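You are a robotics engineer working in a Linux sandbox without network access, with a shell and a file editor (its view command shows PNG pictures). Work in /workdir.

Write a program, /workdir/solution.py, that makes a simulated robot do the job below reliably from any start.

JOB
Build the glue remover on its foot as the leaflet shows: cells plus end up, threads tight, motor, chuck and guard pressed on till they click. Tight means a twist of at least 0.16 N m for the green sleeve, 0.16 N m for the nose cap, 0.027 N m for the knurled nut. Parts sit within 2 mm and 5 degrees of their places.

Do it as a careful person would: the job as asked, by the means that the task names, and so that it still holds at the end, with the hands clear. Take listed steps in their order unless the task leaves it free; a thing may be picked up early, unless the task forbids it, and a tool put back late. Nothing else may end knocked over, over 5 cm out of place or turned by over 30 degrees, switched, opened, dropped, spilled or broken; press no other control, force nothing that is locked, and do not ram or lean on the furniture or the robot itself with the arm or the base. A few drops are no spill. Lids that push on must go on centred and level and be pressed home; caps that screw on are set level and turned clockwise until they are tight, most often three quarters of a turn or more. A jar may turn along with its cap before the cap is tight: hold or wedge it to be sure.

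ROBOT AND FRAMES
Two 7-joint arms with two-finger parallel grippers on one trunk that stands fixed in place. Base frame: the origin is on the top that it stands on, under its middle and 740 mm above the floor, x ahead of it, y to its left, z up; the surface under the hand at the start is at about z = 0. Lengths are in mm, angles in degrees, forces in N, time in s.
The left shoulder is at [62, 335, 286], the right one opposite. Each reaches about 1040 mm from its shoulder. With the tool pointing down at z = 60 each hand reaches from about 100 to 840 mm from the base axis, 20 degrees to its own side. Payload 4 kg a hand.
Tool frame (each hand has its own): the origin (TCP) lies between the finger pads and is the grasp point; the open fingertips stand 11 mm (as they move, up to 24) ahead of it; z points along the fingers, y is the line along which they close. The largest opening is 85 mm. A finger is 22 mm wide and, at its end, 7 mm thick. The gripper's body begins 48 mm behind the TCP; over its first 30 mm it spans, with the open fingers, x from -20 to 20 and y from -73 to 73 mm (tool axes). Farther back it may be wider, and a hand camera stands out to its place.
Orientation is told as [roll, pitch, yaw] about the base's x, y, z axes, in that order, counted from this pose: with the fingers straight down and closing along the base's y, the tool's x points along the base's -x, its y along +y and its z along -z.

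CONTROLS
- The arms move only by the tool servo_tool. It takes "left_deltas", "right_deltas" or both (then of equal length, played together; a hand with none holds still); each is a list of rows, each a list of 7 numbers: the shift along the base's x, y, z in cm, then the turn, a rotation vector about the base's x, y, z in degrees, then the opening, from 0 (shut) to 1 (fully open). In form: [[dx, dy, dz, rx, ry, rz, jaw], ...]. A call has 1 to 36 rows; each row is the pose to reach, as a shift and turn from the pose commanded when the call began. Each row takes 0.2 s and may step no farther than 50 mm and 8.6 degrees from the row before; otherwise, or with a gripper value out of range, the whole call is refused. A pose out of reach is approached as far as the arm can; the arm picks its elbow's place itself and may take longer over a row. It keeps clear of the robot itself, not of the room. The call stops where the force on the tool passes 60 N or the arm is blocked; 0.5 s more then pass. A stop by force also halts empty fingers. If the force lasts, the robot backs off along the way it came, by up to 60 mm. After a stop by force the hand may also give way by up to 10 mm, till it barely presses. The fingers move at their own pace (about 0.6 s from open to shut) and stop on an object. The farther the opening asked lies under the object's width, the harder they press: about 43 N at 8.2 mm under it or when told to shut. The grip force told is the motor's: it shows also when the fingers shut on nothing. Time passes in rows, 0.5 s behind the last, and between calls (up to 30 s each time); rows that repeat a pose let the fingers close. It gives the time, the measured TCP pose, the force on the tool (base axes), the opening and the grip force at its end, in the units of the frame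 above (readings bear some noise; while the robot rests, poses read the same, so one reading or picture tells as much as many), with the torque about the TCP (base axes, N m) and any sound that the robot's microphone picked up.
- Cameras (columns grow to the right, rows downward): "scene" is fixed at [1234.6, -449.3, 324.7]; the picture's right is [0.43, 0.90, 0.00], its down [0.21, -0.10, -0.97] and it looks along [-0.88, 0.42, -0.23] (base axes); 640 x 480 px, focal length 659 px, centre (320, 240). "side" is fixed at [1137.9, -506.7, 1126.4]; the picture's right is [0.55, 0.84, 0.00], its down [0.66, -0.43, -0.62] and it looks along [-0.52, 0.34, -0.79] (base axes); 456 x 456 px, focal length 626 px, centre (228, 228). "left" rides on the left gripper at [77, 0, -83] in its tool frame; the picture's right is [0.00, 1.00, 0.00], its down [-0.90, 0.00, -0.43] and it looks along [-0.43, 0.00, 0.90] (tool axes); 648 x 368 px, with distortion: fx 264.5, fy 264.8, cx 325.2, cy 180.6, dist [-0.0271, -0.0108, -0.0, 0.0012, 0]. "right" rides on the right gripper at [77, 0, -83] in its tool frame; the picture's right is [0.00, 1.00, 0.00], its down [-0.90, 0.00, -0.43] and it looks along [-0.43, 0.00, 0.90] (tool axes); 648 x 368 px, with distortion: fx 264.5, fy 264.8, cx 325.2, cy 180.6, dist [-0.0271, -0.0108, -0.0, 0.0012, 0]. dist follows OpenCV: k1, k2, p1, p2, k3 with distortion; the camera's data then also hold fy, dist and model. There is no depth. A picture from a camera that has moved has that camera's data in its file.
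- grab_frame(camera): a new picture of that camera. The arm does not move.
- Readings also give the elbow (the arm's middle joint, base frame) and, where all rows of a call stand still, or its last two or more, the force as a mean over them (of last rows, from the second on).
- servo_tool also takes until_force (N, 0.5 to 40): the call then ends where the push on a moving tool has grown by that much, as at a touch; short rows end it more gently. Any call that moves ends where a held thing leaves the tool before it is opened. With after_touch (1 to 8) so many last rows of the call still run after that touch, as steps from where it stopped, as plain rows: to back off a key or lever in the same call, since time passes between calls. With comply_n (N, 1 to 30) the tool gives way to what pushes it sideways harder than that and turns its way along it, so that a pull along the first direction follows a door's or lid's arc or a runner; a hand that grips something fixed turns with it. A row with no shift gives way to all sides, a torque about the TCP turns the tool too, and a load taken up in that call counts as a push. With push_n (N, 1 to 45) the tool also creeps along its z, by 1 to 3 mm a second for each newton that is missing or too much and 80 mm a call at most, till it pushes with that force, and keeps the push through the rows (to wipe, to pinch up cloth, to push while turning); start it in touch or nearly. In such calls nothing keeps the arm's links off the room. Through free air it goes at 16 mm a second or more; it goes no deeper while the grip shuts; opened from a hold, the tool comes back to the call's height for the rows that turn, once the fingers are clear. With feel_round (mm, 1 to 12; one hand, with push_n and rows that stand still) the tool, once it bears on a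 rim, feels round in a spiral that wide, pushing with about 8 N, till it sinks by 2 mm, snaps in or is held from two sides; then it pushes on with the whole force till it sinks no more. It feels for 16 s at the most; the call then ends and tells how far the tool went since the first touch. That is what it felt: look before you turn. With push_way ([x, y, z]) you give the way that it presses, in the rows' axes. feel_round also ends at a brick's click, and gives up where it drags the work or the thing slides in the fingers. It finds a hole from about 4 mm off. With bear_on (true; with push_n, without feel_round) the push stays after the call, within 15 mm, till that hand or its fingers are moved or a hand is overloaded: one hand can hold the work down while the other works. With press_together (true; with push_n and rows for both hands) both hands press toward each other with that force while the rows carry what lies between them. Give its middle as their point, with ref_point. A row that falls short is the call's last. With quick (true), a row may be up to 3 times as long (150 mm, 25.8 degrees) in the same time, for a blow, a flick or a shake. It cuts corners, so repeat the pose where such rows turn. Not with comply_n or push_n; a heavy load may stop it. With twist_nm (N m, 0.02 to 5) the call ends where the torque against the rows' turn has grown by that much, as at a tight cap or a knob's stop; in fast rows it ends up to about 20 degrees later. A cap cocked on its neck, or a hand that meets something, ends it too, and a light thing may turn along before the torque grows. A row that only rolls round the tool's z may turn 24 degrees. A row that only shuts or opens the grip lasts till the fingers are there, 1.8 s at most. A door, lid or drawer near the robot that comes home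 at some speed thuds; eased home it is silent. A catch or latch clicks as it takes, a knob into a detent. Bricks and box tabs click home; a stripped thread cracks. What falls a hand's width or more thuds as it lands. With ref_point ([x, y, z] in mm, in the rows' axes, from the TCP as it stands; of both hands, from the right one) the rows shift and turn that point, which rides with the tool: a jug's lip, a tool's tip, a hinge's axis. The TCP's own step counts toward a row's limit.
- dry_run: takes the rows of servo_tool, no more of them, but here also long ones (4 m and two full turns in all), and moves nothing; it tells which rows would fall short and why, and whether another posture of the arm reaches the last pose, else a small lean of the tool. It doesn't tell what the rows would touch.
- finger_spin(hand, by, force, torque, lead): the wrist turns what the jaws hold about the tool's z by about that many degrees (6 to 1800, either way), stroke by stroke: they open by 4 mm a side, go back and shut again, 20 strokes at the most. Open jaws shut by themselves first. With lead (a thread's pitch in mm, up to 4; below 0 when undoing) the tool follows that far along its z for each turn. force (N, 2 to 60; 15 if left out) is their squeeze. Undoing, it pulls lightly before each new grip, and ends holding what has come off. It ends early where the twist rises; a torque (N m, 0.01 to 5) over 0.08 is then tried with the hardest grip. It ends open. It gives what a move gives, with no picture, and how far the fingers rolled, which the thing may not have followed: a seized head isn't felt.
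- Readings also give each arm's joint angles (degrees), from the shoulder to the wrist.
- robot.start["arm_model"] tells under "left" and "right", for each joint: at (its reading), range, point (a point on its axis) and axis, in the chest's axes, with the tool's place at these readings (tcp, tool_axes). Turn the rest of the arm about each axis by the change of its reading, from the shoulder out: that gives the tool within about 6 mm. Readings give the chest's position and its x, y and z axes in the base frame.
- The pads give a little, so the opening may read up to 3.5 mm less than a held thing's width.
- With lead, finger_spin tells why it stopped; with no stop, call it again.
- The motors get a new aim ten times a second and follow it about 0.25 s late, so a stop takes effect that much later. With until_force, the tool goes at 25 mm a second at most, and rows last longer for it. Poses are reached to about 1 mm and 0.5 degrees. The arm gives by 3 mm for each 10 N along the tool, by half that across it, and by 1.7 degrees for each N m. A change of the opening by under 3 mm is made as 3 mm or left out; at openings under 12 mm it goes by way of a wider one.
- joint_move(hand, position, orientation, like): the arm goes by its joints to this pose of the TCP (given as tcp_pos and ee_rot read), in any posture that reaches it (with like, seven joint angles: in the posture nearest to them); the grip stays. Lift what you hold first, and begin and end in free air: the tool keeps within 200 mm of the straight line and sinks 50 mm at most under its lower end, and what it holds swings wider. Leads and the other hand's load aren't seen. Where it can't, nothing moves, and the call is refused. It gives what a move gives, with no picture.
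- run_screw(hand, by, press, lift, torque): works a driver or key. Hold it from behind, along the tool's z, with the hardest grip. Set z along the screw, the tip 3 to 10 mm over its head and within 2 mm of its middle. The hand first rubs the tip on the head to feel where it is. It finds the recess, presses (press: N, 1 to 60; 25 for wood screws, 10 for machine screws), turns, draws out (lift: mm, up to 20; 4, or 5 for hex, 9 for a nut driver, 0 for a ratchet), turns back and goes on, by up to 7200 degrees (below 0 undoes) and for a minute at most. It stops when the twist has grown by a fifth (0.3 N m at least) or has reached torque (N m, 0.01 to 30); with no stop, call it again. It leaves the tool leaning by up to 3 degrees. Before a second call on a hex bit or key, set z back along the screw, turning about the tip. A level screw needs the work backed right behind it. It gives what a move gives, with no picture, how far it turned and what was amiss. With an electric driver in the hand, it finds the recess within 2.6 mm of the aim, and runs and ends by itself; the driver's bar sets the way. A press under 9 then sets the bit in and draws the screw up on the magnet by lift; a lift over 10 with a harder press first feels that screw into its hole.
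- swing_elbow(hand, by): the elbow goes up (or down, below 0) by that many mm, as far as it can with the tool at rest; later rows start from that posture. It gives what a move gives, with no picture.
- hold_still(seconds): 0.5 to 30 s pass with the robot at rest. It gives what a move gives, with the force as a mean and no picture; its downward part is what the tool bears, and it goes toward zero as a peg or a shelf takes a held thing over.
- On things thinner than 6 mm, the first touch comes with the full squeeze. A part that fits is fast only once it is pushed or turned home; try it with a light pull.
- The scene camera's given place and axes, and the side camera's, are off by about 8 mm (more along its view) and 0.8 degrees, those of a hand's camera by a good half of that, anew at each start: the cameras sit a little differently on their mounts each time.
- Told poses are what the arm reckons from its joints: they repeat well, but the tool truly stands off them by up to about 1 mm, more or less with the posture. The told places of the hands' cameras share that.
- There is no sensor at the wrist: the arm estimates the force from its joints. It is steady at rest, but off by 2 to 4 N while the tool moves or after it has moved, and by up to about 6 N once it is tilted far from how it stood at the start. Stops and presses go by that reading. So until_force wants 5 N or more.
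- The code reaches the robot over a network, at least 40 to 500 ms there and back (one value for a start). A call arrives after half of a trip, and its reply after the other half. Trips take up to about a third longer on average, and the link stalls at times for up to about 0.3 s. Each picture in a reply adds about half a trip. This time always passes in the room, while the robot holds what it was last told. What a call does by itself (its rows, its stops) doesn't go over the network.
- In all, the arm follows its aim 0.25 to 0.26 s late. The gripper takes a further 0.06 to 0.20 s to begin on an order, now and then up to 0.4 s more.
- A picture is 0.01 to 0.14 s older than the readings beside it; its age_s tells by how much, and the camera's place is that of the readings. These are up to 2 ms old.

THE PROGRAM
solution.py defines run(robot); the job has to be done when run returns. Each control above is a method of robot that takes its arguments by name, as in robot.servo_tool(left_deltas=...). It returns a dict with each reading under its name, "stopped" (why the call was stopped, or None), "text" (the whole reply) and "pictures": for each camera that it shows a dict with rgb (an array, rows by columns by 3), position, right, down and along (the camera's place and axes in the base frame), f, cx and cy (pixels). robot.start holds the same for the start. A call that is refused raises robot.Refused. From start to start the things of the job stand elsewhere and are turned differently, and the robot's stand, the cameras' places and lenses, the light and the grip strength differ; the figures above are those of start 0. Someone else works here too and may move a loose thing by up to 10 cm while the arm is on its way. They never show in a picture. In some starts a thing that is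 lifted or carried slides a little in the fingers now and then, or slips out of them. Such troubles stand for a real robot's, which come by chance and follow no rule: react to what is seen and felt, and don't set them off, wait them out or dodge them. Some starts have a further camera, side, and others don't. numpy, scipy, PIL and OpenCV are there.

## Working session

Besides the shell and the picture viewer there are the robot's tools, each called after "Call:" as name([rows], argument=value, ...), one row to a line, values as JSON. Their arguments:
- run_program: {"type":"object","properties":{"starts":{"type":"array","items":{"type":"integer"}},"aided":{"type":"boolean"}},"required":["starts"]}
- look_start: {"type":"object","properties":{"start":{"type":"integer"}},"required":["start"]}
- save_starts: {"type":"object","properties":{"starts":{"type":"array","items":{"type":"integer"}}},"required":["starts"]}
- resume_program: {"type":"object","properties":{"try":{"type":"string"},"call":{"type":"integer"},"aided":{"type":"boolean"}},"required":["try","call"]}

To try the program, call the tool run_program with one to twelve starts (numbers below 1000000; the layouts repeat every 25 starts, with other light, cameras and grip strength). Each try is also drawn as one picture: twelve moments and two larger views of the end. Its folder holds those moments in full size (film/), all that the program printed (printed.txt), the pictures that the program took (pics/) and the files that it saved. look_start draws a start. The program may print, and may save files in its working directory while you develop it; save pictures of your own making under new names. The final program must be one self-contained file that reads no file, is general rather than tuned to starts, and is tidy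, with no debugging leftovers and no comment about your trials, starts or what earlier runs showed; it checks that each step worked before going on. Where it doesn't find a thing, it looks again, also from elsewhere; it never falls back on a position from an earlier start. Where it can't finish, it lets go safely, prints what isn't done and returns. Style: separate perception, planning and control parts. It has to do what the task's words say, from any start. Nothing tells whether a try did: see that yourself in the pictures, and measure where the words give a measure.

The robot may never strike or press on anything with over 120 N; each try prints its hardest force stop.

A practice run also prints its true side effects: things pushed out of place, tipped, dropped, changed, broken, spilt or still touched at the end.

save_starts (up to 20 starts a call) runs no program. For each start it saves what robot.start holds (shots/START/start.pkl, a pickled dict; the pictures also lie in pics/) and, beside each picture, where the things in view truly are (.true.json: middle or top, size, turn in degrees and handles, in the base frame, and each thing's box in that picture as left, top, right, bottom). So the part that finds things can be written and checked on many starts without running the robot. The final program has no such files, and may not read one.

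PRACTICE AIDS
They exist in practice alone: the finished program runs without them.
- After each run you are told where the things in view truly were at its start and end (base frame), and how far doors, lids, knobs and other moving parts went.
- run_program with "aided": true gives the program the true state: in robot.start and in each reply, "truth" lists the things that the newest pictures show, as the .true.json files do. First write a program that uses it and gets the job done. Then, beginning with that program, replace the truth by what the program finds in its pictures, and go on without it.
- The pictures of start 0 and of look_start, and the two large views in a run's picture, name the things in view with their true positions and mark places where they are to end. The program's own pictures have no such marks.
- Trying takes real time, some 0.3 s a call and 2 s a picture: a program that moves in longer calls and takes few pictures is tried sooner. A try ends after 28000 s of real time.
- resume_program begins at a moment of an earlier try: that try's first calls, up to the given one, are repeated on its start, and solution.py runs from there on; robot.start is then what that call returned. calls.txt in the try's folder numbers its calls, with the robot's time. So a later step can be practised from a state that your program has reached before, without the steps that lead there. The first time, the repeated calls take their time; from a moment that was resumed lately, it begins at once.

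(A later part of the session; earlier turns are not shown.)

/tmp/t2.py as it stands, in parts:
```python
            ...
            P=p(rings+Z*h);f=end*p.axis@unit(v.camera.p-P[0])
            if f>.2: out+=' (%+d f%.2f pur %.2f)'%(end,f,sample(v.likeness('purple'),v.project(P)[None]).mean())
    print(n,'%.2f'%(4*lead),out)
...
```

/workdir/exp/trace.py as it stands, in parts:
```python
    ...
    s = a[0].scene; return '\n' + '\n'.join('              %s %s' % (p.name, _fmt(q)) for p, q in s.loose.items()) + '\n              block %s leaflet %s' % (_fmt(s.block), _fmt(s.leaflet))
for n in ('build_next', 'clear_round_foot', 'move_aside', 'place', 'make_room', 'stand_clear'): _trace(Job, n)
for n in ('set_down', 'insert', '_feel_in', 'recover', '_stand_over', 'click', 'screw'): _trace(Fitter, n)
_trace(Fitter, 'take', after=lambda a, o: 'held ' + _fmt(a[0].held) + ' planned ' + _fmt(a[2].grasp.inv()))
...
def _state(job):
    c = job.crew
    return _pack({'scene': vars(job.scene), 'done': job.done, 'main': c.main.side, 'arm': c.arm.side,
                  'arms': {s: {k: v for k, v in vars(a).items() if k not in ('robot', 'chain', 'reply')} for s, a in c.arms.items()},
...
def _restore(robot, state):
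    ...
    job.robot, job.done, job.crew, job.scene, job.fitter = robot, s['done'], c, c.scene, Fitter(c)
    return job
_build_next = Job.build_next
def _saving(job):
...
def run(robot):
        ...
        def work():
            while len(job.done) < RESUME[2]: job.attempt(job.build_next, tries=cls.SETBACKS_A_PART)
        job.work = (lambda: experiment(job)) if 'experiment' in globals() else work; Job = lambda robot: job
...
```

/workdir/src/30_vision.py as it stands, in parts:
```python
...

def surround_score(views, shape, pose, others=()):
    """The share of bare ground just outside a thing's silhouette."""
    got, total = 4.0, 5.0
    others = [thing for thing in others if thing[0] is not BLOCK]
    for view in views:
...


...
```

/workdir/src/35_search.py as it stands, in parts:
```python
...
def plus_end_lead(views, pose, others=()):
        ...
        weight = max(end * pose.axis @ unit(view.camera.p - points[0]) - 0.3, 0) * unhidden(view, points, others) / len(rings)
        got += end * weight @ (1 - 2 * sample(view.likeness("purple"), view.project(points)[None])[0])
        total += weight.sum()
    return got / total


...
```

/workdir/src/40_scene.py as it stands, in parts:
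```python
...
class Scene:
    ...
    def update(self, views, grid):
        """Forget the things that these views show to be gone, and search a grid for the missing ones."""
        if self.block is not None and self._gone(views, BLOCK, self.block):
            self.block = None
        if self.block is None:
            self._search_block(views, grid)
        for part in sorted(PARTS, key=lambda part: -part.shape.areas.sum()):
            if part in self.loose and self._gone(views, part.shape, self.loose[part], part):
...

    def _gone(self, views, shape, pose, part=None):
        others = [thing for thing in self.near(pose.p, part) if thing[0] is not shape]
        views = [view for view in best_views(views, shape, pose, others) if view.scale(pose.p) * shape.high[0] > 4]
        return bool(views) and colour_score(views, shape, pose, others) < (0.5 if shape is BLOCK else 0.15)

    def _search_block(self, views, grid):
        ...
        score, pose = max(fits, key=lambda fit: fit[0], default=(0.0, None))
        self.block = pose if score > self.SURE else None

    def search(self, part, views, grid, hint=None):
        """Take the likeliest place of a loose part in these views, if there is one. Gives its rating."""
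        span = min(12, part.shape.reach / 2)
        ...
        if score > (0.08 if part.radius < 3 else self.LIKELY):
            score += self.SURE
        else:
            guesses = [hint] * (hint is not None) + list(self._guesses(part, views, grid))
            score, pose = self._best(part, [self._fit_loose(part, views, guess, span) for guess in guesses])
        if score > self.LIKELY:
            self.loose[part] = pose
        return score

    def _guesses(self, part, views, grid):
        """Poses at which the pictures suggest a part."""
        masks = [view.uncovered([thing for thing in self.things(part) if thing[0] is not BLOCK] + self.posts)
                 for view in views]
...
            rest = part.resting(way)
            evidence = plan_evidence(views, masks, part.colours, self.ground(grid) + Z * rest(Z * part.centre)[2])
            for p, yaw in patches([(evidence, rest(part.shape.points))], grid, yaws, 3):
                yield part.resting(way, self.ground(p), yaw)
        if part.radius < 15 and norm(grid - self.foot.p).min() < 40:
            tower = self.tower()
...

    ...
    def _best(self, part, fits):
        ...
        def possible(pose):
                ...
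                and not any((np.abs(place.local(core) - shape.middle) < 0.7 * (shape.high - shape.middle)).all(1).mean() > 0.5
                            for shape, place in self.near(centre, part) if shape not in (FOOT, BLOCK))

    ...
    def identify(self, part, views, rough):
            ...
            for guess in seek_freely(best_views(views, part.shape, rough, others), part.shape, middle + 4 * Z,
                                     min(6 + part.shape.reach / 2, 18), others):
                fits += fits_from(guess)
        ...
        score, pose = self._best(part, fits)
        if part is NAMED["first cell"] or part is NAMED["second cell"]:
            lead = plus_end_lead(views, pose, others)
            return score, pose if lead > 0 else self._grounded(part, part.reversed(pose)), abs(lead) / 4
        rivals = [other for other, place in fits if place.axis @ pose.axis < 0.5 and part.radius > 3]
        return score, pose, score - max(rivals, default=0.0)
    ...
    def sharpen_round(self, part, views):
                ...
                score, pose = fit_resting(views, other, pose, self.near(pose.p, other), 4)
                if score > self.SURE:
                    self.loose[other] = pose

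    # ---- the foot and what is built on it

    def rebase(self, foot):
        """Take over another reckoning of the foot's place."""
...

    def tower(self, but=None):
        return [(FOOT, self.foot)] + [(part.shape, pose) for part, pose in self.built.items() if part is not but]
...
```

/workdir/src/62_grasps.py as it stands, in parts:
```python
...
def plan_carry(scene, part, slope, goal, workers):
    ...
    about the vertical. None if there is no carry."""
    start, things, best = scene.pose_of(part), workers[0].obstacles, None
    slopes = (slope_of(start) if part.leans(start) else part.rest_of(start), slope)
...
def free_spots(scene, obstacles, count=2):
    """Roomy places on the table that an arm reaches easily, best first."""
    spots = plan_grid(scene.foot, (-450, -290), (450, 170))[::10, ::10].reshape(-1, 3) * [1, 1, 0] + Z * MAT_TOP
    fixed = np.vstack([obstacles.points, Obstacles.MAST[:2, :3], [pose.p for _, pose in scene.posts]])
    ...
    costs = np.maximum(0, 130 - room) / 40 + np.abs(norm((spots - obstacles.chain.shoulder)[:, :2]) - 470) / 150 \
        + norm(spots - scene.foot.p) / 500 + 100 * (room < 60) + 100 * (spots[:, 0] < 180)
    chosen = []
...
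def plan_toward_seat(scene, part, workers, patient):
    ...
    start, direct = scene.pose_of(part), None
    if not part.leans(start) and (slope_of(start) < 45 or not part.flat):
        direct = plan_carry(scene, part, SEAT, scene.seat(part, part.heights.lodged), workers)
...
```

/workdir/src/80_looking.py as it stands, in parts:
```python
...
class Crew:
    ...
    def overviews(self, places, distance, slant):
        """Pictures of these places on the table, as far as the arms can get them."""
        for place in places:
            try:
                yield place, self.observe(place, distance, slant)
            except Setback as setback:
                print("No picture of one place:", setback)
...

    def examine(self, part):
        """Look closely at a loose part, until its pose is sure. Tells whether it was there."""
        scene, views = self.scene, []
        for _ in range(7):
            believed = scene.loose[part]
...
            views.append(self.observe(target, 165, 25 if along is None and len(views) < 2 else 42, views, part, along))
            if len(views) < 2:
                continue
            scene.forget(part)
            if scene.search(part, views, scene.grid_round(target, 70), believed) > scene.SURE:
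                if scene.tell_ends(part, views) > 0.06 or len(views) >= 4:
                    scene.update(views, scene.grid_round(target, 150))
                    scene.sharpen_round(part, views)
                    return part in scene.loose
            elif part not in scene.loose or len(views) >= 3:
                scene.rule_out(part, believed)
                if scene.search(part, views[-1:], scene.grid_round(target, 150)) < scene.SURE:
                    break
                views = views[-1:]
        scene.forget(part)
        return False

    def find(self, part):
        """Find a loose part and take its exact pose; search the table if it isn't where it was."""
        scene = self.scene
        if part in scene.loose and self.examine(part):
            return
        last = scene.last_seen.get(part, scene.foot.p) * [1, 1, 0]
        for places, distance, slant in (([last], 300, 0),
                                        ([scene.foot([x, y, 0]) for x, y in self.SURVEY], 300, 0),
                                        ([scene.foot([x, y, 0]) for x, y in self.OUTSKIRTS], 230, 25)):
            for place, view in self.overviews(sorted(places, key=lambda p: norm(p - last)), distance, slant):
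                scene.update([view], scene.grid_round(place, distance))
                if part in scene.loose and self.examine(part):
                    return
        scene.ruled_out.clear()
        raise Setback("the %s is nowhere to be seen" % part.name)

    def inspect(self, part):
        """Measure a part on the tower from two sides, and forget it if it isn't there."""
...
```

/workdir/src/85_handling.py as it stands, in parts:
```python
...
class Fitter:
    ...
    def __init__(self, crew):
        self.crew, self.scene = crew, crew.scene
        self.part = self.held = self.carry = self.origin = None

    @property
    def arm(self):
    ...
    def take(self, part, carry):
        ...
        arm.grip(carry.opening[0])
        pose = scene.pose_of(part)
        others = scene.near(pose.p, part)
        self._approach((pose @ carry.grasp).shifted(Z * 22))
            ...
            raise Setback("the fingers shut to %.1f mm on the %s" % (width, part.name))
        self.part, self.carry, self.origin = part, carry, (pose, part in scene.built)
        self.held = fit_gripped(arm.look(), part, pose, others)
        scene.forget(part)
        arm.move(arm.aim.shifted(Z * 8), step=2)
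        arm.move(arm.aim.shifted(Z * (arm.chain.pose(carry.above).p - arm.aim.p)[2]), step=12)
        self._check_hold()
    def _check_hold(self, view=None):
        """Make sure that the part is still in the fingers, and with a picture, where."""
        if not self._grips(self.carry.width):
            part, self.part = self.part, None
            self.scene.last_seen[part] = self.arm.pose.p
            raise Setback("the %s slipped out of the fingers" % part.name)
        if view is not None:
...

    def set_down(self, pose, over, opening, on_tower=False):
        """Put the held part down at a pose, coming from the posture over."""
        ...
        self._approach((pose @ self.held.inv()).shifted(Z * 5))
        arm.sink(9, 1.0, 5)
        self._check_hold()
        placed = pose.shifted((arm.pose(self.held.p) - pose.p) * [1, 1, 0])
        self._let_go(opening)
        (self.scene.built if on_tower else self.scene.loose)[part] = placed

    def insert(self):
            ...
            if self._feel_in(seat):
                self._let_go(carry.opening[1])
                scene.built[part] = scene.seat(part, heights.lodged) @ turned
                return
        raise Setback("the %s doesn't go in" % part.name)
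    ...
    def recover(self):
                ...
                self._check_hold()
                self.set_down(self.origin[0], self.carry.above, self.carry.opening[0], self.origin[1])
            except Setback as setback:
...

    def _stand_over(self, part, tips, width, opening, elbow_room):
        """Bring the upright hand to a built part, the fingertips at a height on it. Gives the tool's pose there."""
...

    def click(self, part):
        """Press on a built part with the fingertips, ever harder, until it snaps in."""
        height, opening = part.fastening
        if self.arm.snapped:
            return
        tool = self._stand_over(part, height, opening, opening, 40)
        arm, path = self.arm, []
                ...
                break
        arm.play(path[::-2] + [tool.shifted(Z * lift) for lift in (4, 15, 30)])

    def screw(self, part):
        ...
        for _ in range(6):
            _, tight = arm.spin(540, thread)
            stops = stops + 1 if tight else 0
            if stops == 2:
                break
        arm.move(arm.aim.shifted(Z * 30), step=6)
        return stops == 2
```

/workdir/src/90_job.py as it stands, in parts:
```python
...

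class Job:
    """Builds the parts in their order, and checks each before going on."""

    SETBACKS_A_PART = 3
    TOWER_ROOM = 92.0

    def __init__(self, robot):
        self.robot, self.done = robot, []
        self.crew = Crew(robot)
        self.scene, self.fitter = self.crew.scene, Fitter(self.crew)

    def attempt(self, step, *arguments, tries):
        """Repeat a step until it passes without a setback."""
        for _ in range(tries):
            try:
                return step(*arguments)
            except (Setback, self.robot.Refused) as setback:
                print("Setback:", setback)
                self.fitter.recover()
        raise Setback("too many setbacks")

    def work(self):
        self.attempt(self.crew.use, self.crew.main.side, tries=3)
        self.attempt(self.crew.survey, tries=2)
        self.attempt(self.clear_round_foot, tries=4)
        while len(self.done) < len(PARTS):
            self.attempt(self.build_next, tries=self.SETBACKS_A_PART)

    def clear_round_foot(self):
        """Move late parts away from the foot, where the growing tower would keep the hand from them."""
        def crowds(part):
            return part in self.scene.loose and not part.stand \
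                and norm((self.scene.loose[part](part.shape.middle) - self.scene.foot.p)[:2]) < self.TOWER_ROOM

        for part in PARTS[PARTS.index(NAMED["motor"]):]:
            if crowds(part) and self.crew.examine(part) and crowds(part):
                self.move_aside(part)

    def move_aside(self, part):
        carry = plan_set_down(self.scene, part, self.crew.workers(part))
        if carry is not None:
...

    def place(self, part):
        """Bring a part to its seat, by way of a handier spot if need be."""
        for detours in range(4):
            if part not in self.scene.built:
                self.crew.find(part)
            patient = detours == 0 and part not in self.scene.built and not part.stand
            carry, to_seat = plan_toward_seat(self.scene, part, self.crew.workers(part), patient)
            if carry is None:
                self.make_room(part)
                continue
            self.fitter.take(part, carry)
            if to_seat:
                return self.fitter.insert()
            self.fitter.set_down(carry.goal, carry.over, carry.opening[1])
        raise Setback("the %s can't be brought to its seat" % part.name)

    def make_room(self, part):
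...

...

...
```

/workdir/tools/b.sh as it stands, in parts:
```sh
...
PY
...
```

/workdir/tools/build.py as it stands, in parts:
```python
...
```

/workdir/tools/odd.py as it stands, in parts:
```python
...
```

View /workdir/v/a.png

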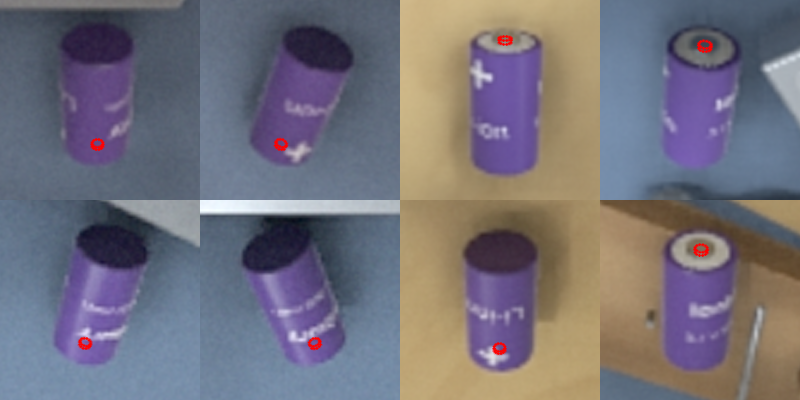

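```bash
cd /workdir; export OMP_NUM_THREADS=1; sed -i "s/sample(v.likeness('purple'),v.project(P)\[None\]).mean()/sample(tints_of(v.rgb)[...,2]-v.mat[2],v.project(P)[None]).mean()/; s/pur %/L %/" /tmp/t2.py; python3 /tmp/t2.py; python3 - <<'E'
exec(open('tools/dev.py').read())
angle = np.radians(np.arange(0, 360, 30));rings = np.vstack([r * np.c_[np.cos(angle), np.sin(angle), 0 * angle] for r in (2.0, 4.0, 5.5)])
for n in ['32_%d'%i for i in(1,3,4,5,6,9,10,11)]:
    V=run_views(n);st=[s for s in states(n) if s[1]==2][0];S=_restore(None,st[2]).scene
    print(n,[round(float(sample(tints_of(V[c].rgb)[...,2]-V[c].mat[2],V[c].project(S.built[PARTS[1]](rings+Z*34.3))[None]).mean()),2) for c in sorted(V) if c<=st[0]][-2:])
E
```

```text
34_15 0.35  (+1 f0.28 L -0.50) (-1 f0.60 L -1.15) (-1 f0.23 L -0.67)
34_15 0.37  (-1 f0.39 L -1.21) (-1 f0.57 L -1.27)
34_16 0.18  (+1 f0.34 L 0.03) (+1 f0.34 L -0.05)
34_16 0.23  (-1 f0.26 L -0.91) (+1 f0.28 L -0.54) (+1 f0.60 L -0.47)
34_19 0.24  (+1 f0.31 L -0.08) (-1 f0.58 L -1.35)
34_19 0.11  (+1 f0.32 L -0.21) (-1 f0.56 L -1.36)
34_21 0.08  (+1 f0.28 L -0.05) (-1 f0.60 L -1.02) (-1 f0.23 L -0.55)
34_21 0.41  (-1 f0.26 L -0.59) (+1 f0.60 L 0.13) (+1 f0.27 L 0.00)
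32_1 [0.42, 0.15]
32_3 [0.55, 0.34]
32_4 [0.42, 0.15]
32_5 [0.3, -0.04]
32_6 [0.42, 0.1]
32_9 [0.38, 0.5]
32_10 [0.35, 0.31]
32_11 [0.42, 0.22]
```

```bash
cd /workdir; export OMP_NUM_THREADS=1; python3 - <<'E'
import sys;sys.path.insert(0,'tools')
from ed import sub
sub('src/35_search.py','''        got += end * weight @ (1 - 2 * sample(view.likeness("purple"), view.project(points)[None])[0])
''','''        brightness = sample(tints_of(view.rgb) - view.mat, view.project(points)[None])[0, :, 2]
        got += end * weight.sum() * np.clip((brightness.mean() + 0.75) / 0.3, -1, 1)
''')
sub('src/40_scene.py',
'''            + [(BLOCK, self.block)] * (self.block is not None) \\
''','''            + [(BLOCK, self.block), (PEDESTAL, self.block)] * (self.block is not None) \\
''',
'''        if self.block is not None and self._gone(views, BLOCK, self.block):
            self.block = None
        if self.block is None:
            self._search_block(views, grid)
''','''        if self.block is None or self._gone(views, BLOCK, self.block):
            self._search_block(views, grid)
''',
'''        others = [thing for thing in self.near(pose.p, part) if thing[0] is not shape]
        views = [view for view in best_views(views, shape, pose, others) if view.scale(pose.p) * shape.high[0] > 4]
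        return bool(views) and colour_score(views, shape, pose, others) < (0.5 if shape is BLOCK else 0.15)
''','''        others = [thing for thing in self.near(pose.p, part) if thing[1] is not pose]
        views = [view for view in best_views(views, shape, pose, others) if view.scale(pose.p) * shape.high[0] > 4]
        return bool(views) and colour_score(views, shape, pose, others) < (0.5 if shape is BLOCK else 0.15) \\
            and bare_share(views, pose(shape.points), others) > 0.5
''',
'''        self.block = pose if score > self.SURE else None

    def search(self, part, views, grid, hint=None):
''','''        if score > self.SURE:
            before = pose if self.block is None else self.block
            self.block = upright(pose.p, before.yaw + wrap(pose.yaw - before.yaw, 180))

    def search(self, part, views, grid, hint=None, least=LIKELY):
''',
'''            score += self.SURE
        else:''','''            score += self.SURE
            if part.flat and self.block.local(pose.p)[0] > 0:
                self.block = self.block.turned(turn(Z * 180))
        else:''',
'''        if score > self.LIKELY:
            self.loose[part] = pose
        return score''','''        if score > least:
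            self.loose[part] = pose
        return score''',
'''if thing[0] is not BLOCK] + self.posts)''','''if thing[1] is not self.block] + self.posts)''',
'''        for way, yaws in ((UP, [0]), (SIDE, np.arange(0, 360, 15)))[:1 + (not part.flat)]:
            rest = part.resting(way)
''','''        for slope in [UP, SIDE][:1 + (SIDE in part.rests)]:
            rest, yaws = part.resting(slope), np.arange(0, 360, 15) if slope else [0]
''','''            for p, yaw in patches([(evidence, rest(part.shape.points))], grid, yaws, 3):
                yield part.resting(way, self.ground(p), yaw)
''','''            for p, yaw in patches([(evidence, rest(part.shape.points))], grid, yaws, 1 if slope and part.flat else 3):
                yield part.resting(slope, self.ground(p), yaw)
''',
'''            return norm((centre - self.foot.p)[:2]) > 23 \\
''','''            return (norm((centre - self.foot.p)[:2]) > 23 or centre[2] > 33) \\
''','''if shape not in (FOOT, BLOCK))''','''if shape not in (FOOT, BLOCK, PEDESTAL))''',
'''                                     min(6 + part.shape.reach / 2, 18), others):''','''                                     20 if self.on_tower(part, rough) else min(6 + part.shape.reach / 2, 18), others):''',
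'''        if part is NAMED["first cell"] or part is NAMED["second cell"]:
            lead = plus_end_lead(views, pose, others)
            return score, pose if lead > 0 else self._grounded(part, part.reversed(pose)), abs(lead) / 4
''','''        if part.shape is CELL:
            lead = plus_end_lead(views, pose, others)
            return score, pose if lead > 0 else part.reversed(pose), abs(lead) / 4
''',
'''    def tower(self, but=None):''','''    def on_tower(self, part, pose):
        return norm((pose(part.shape.middle) - self.foot.p)[:2]) < 30 and self.underfoot(part, pose) > 0

    def tower(self, but=None):''')
sub('src/30_vision.py','''    others = [thing for thing in others if thing[0] is not BLOCK]''','''    others = [thing for thing in others if thing[0] not in (BLOCK, PEDESTAL)]''',
'''def surround_score(''','''def bare_share(views, points, others=()):
    """The share of these points at which the pictures show the ground."""
    got, total = 0.0, 1e-6
    for view in views:
        seen = unhidden(view, points, others)
        got += sample(view.bareness(), view.project(points)[None])[0] @ seen
        total += seen.sum()
    return got / total


def surround_score(''')

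s=open('src/80_looking.py').read()
a=s.index('    def examine(')
s=s[:a]+'''    def examine(self, part):
        """Look closely at a loose part, until its pose is sure. Tells whether it was there."""
        scene, views = self.scene, []
        for _ in range(7):
            believed = scene.loose[part]
            target, along = believed(part.shape.middle), believed.axis if lies(believed) else None
            views.append(self.observe(target, 165, 25 if along is None and len(views) < 2 else 42, views, part, along))
            if len(views) < 2:
                continue
            scene.forget(part)
            if not scene.on_tower(part, believed):
                scene.search(part, views, scene.grid_round(target, 70), believed, scene.SURE)
            score, pose, lead = scene.identify(part, views, scene.loose.pop(part, believed))
            if score > scene.SURE or score > scene.LIKELY and len(views) < 4:
                scene.loose[part] = pose
                if score > scene.SURE and (lead > 0.06 or len(views) >= 4):
                    scene.update(views, scene.grid_round(target, 150))
                    scene.sharpen_round(part, views)
                    return part in scene.loose
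            else:
                scene.rule_out(part, believed)
                if scene.search(part, views[-1:], scene.grid_round(target, 150)) < scene.SURE:
                    break
                views = views[-1:]
        scene.forget(part)
        return False

    def find(self, part):
        """Find a loose part and take its exact pose; search the table if it isn't where it was."""
        scene = self.scene
        last = scene.loose[part].p if part in scene.loose else scene.last_seen.get(part, scene.foot([0, -200, 0]))
        if part in scene.loose and self.examine(part):
            return
        if self._spot(part, [last, last], 300, 0, 0.12):
            return
        if norm((last - scene.foot.p)[:2]) < 120:
            scene.loose[part] = scene.seat(part, part.heights.lodged + 6)
            if self.examine(part):
                return
        for places, distance, slant in ((self.SURVEY, 300, 0), (self.OUTSKIRTS, 230, 25)):
            places = sorted((scene.foot([x, y, 0]) for x, y in places), key=lambda p: norm(p - last))
            if self._spot(part, places, distance, slant, scene.LIKELY):
                return
        scene.ruled_out.clear()
        raise Setback("the %s is nowhere to be seen" % part.name)

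    def _spot(self, part, places, distance, slant, least):
        """Search pictures of these places for a part, and examine what looks like it. Tells whether it was found."""
        scene = self.scene
        for place, view in self.overviews(places, distance, slant):
            grid = scene.grid_round(place, distance)
            scene.update([view], grid)
            for _ in range(2):
                if (part in scene.loose or scene.search(part, [view], grid, least=least) > least) and self.examine(part):
                    return True
        return False

    def inspect(self, part):
        """Measure a part on the tower from two sides, and forget it if it isn't there."""
        scene, views, heights = self.scene, [], part.heights
        for _ in range(4):
            target = scene.built[part](Z * max(part.height - 15, part.height / 2))
            view = self.observe(target, 150 + part.shape.reach, 42, views, part)
            view.camera = view.camera.shifted(-scene.misplacement(view, part, [(part.shape, scene.built[part])]))
            views.append(view)
            if len(views) >= 2:
                highest = heights.caught if len(views) == 2 else heights.entry
                score, pose = scene.measure(part, views, np.arange(heights.seat, highest + 3, 2.5))
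                if score > (0.1 if part.radius < 3 else 0.25):
                    upside_down = part.shape is CELL and plus_end_lead(views, pose, scene.tower(part)) < -0.2
                    scene.built[part] = part.reversed(pose) if upside_down else pose
                    return True
        scene.forget(part)
        return False
'''
open('src/80_looking.py','w').write(s)
sub('src/80_looking.py','''        for place in places:
            try:
                yield place, self.observe(place, distance, slant)
''','''        view = None
        for place in places:
            try:
                again = view is not None and norm((view.at_height(view.centre, 0) - place)[:2]) < 60
                view = self.observe(place * [1, 1, 0], distance, 25 if again else slant, [view] * again)
                yield place, view
''')

sub('src/85_handling.py',
'''        self.part = self.held = self.carry = self.origin = None
''','''        self.part = self.held = self.carry = self.origin = None
        self.clicked, self.turned = set(), dict.fromkeys(PARTS, 0.0)
''',
'''        pose = scene.pose_of(part)
        others''','''        pose = scene.loose[part]
        others''',
'''part, carry, (pose, part in scene.built)
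''','''part, carry, pose
''','''        scene.forget(part)
        arm.move(arm.aim.shifted(Z * 8), step=2)''','''        scene.forget(part)
        scene.ruled_out.clear()
        arm.move(arm.aim.shifted(Z * 8), step=2)''',
'''        if not self._grips(self.carry.width):
            part, self.part = self.part, None
            self.scene.last_seen[part] = self.arm.pose.p
''','''        if self.arm.said("left the tool"):
            self.arm.grip(0)
        if not self._grips(self.carry.width):
            part, self.part = self.part, None
            self.scene.last_seen[part] = self.arm.pose(self.held(part.shape.middle))
''',
'''    def set_down(self, pose, over, opening, on_tower=False):''','''    def set_down(self, pose, over, opening):''',
'''        arm.sink(9, 1.0, 5)
''','''        arm.sink(13, 1.0, 5)
''',
'''        (self.scene.built if on_tower else self.scene.loose)[part] = placed
''','''        self.scene.loose[part] = placed
''',
'''                self._let_go(carry.opening[1])
''','''                self._let_go(carry.opening[1])
                self._listen(part)
''',
'''self.set_down(self.origin[0], self.carry.above, self.carry.opening[0], self.origin[1])''','''self.set_down(self.origin, self.carry.above, self.carry.opening[0])''',
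'''        if self.arm.snapped:
            return
        tool =''','''        tool =''',
'''        arm.play(path[::-2] + [tool.shifted(Z * lift) for lift in (4, 15, 30)])
''','''        pressed = arm.force[2] - rest_force
        arm.play(path[::-2] + [tool.shifted(Z * lift) for lift in (4, 15, 30)])
        self._listen(part)
        return pressed

    def _listen(self, part):
        if self.arm.snapped and isinstance(part.fastening, Click):
            self.clicked.add(part)
''','''ever harder, until it snaps in."""''','''ever harder, until it snaps in. Gives the last force."""''',
'''            _, tight = arm.spin(540, thread)
            stops = stops + 1 if tight else 0
            if stops == 2:
                break
        arm.move(arm.aim.shifted(Z * 30), step=6)
        return stops == 2
''','''            rolled, tight = arm.spin(540, thread)
            self.turned[part] += rolled
            stops = stops + 1 if tight else 0
            if stops == 2:
                break
        arm.move(arm.aim.shifted(Z * 30), step=6)
        return stops == 2

    def unscrew(self, part):
        """Back a part off a thread on which it has jammed, and set it level on the thread's start."""
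        thread = part.fastening
        tool = self._stand_over(part, thread.tips, 2 * part.radius, 2 * part.radius + 12, 90)
        arm = self.arm
        arm.sink(arm.pose.p[2] - tool.p[2], 2.0, 8)
        arm.spin(-min(self.turned[part] + 120, 1200), thread._replace(torque=3 * thread.torque))
        self.turned[part] = 0.0
        arm.grip(0)
        arm.push(arm.force[2] + 6)
        arm.grip(2 * part.radius + 12)
        arm.move(arm.aim.shifted(Z * 30), step=6)

    def square_up(self):
        """Centre the loose stack on the cells between the fingers, from two sides, and press it down."""
        scene, width = self.scene, 2 * NAMED["contact bridge"].radius
        p = scene.foot(Z * (max(51.0, scene.tower_top() - 62) + fingertip(width)))
        for yaws in ((0, 180), (90, 270)):
            tool = self._stand_at([Pose(p, turn(Z * (scene.foot.yaw + yaw)) @ TOOL_DOWN) for yaw in yaws], Arm.OPEN, 40)
            arm = self.arm
            arm.move(tool, step=3, until_force=8)
            for opening in (64, 52, 0):
                arm.grip(opening)
            about = arm.aim.p
            arm.push(arm.force[2] + 7, [arm.aim.turned(turn(Z * angle), about) for angle in (0, 3, 0, -3, 0, 0, 0)])
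            arm.grip(width + 14)
            arm.move(arm.aim.shifted(Z * 30), step=6)
''')
s=open('src/85_handling.py').read()
a=s.index('    def _stand_over(');b=s.index('    def click(')
s=s[:a]+'''    def _stand_at(self, poses, opening, elbow_room):
        """Bring the hand down to just over one of these upright poses at the tower. Gives that pose."""
        scene = self.scene
        choice = plan_stand(poses, scene.tower_top() + 55 - poses[0].p[2], self.crew.workers(), elbow_room)
        if choice is None:
            raise Setback("no arm reaches the tower from above")
        side, index, posture = choice
        on_foot = scene.foot.inv() @ poses[index]
        arm = self.crew.use(side)
        self.crew.go([posture])
        arm.grip(opening)
        tool = (scene.foot @ on_foot).shifted(scene.misplacement(arm.look()))
        self._approach(tool.shifted(Z * 5))
        arm.align(np.zeros(3), tool.p)
        return tool

    def _stand_over(self, part, tips, width, opening, elbow_room):
        """Bring the upright hand to a built part, the fingertips at a height on it. Gives the tool's pose there."""
        p = self.scene.built[part](Z * tips) + Z * fingertip(width)
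        return self._stand_at([Pose(p, turn(Z * yaw) @ TOOL_DOWN) for yaw in range(0, 360, 30)], opening, elbow_room)

'''+s[b:]
open('src/85_handling.py','w').write(s)

sub('src/62_grasps.py','plan_grid(scene.foot, (-450, -290), (450, 170))','plan_grid(scene.foot, (-450, -250), (450, 170))',
'''+ norm(spots - scene.foot.p) / 500 +''','''+ norm(spots - scene.foot.p) / 500 + np.maximum(0, -100 - scene.foot.local(spots)[:, 1]) / 200 \\
        +''',
'scene.pose_of(part)','scene.loose[part]',
'''    if not part.leans(start) and (slope_of(start) < 45 or not part.flat):''','''    if not part.leans(start) and not scene.on_tower(part, start) and (slope_of(start) < 45 or not part.flat):''')

s=open('src/90_job.py').read()
a=s.index('class Job:');b=s.index('    def clear_round_foot');c=s.index('    def place(');d=s.index('    def make_room');e=s.index('    def sits(');f=s.index('    def stand_clear')
s=s[:a]+'''class Job:
    """Builds the parts in their order, and checks each before going on."""

    SETBACKS_IN_A_ROW, SETBACKS_IN_ALL = 10, 50
    TOWER_ROOM = 92.0
    STACK = PARTS[2:6]

    def __init__(self, robot):
        self.robot, self.done, self.setbacks, self.in_doubt = robot, [], 0, False
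        self.crew = Crew(robot)
        self.scene, self.fitter = self.crew.scene, Fitter(self.crew)

    def attempt(self, step, *arguments):
        """Repeat a step until it passes without a setback."""
        for _ in range(min(self.SETBACKS_IN_A_ROW, self.SETBACKS_IN_ALL - self.setbacks)):
            try:
                return step(*arguments)
            except (Setback, self.robot.Refused) as setback:
                print("Setback:", setback)
                self.setbacks, self.in_doubt = self.setbacks + 1, True
                self.fitter.recover()
        raise Setback("too many setbacks")

    def work(self):
        self.attempt(self.crew.use, self.crew.main.side)
        self.attempt(self.crew.survey)
        self.attempt(self.clear_round_foot)
        while len(self.done) < len(PARTS):
            self.attempt(self.build_next)

    def build_next(self):
        if self.in_doubt:
            self.review()
        part = PARTS[len(self.done)]
        if part not in self.scene.built:
            self.place(part)
            if not self.lodged(part):
                raise Setback("the %s doesn't sit right" % part.name)
        if isinstance(part.fastening, Click):
            self.click_home(part)
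        elif isinstance(part.fastening, Thread):
            self.screw_tight(part)
        self.done.append(part)

    # ---- moving parts

'''+s[b:c]+'''    def place(self, part):
        """Bring a part to its seat, by way of handier spots if need be."""
        for detours in range(6):
            self.crew.find(part)
            carry, to_seat = plan_toward_seat(self.scene, part, self.crew.workers(part), detours == 0 and not part.stand)
            if carry is None:
                self.make_room(part)
                continue
            self.fitter.take(part, carry)
            if to_seat:
                return self.fitter.insert()
            self.fitter.set_down(carry.goal, carry.over, carry.opening[1])
        raise Setback("the %s can't be brought to its seat" % part.name)

'''+s[d:e].replace('self.scene.pose_of(part)','self.scene.loose[part]')+'''    # ---- checking and fastening

    def sits(self, part, highest):
        """Look whether a built part is level and centred, and no higher than this."""
        if part not in self.scene.built or not self.crew.inspect(part):
            return False
        pose, seat = self.scene.built[part], self.scene.foot @ Pose([part.offset, 0, highest])
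        return pose.p[2] < seat.p[2] and norm((pose.p - seat.p)[:2]) < (3.2 if part.radius < 3 else 2.2) \\
            and slope_of(pose) < 4.5

    def lodged(self, part):
        heights = part.heights
        return self.sits(part, heights.caught + 0.7 if part.fastening else heights.seat + (3.0 if part.radius < 3 else 1.5))

    def fixed(self, part):
        """Whether a part has clicked in or is on its thread, so that it must not be pulled at."""
        return part in self.fitter.clicked or self.fitter.turned[part] > 0

    def click_home(self, part):
        pressed = 0.0 if part in self.fitter.clicked else self.fitter.click(part)
        margin = 2.5 if part in self.fitter.clicked else 1.0 if pressed > 45 else 0.0
        if not self.sits(part, part.heights.seat + margin):
            raise Setback("the %s hasn't clicked home" % part.name)

    def screw_tight(self, part):
        tight = self.fitter.screw(part)
        run_down = self.fitter.turned[part] > 750
        if tight and self.sits(part, part.heights.seat + (2.6 if run_down else 1.0)):
            return
        if tight and not run_down and part in self.scene.built:
            self.fitter.unscrew(part)
        raise Setback("the %s isn't screwed down tight" % part.name)

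    def review(self):
        """After a setback: check the tower from the top down, and take off what doesn't sit right."""
        scene, part = self.scene, PARTS[len(self.done)]
        at_tower = part not in scene.loose and norm((scene.last_seen.get(part, np.zeros(3)) - scene.foot.p)[:2]) < 45
        if part in scene.built or at_tower or self.fixed(part):
            if self.verify(part):
                self.in_doubt = False
                return
        elif part in scene.loose and scene.on_tower(part, scene.loose[part]):
            self.take_off(part)
        while self.done and self.exposed(self.done[-1]) and not self.verify(self.done[-1]):
            pass
        self.in_doubt = False

    def exposed(self, part):
        """Whether a part on top of the tower could have been knocked off its seat."""
        return part.fastening is None or part in self.STACK

    def verify(self, part):
        """Whether the topmost part sits right, or can be made to. If not, it is taken off the tower."""
        scene = self.scene
        for squared in (False, True):
            scene.built.setdefault(part, scene.seat(part, part.heights.lodged))
            if self.lodged(part):
                return True
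            if squared or part not in self.STACK or not (part in self.done or part in scene.built):
                break
            scene.built.setdefault(part, scene.seat(part, part.heights.lodged))
            self.fitter.square_up()
        if self.fixed(part):
            raise Setback("the %s is fastened but out of line" % part.name)
        if part in self.done:
            self.done.remove(part)
        if part in scene.built:
            scene.loose[part] = scene.built.pop(part)
        self.take_off(part)
        return False

    def take_off(self, part):
        self.crew.find(part)
        if self.scene.on_tower(part, self.scene.loose[part]) and not self.move_aside(part):
            raise Setback("the %s can't be taken off the tower" % part.name)

'''+s[f:]
open('src/90_job.py','w').write(s)

sub('exp/trace.py',"'make_room', 'stand_clear')","'make_room', 'stand_clear', 'review', 'verify', 'take_off', 'sits')",
"'click', 'screw')","'click', 'screw', 'unscrew', 'square_up')",
"job.attempt(job.build_next, tries=cls.SETBACKS_A_PART)","job.attempt(job.build_next)",
"'done': job.done,","'done': job.done, 'more': (job.in_doubt, job.fitter.clicked, job.fitter.turned),",
"    return job\n","    job.setbacks = 0; job.in_doubt, job.fitter.clicked, job.fitter.turned = s.get('more', (False, set(), job.fitter.turned))\n    return job\n")
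E
tools/b.sh; python3 tools/names.py
```

```text
2658 lines
undefined experiment lambda 2653
```

```bash
cd /workdir && ls && wc -l src/*.py
```

```text
exp
pics
runs
shots
solution.py
src
start0
tools
v
    11 src/00_head.py
    99 src/10_geometry.py
   182 src/20_shapes.py
   152 src/25_parts.py
   316 src/30_vision.py
   225 src/35_search.py
   238 src/40_scene.py
   214 src/50_kinematics.py
    39 src/60_planning.py
   226 src/62_grasps.py
   125 src/70_control.py
   248 src/80_looking.py
   248 src/85_handling.py
   187 src/90_job.py
  2510 total
```

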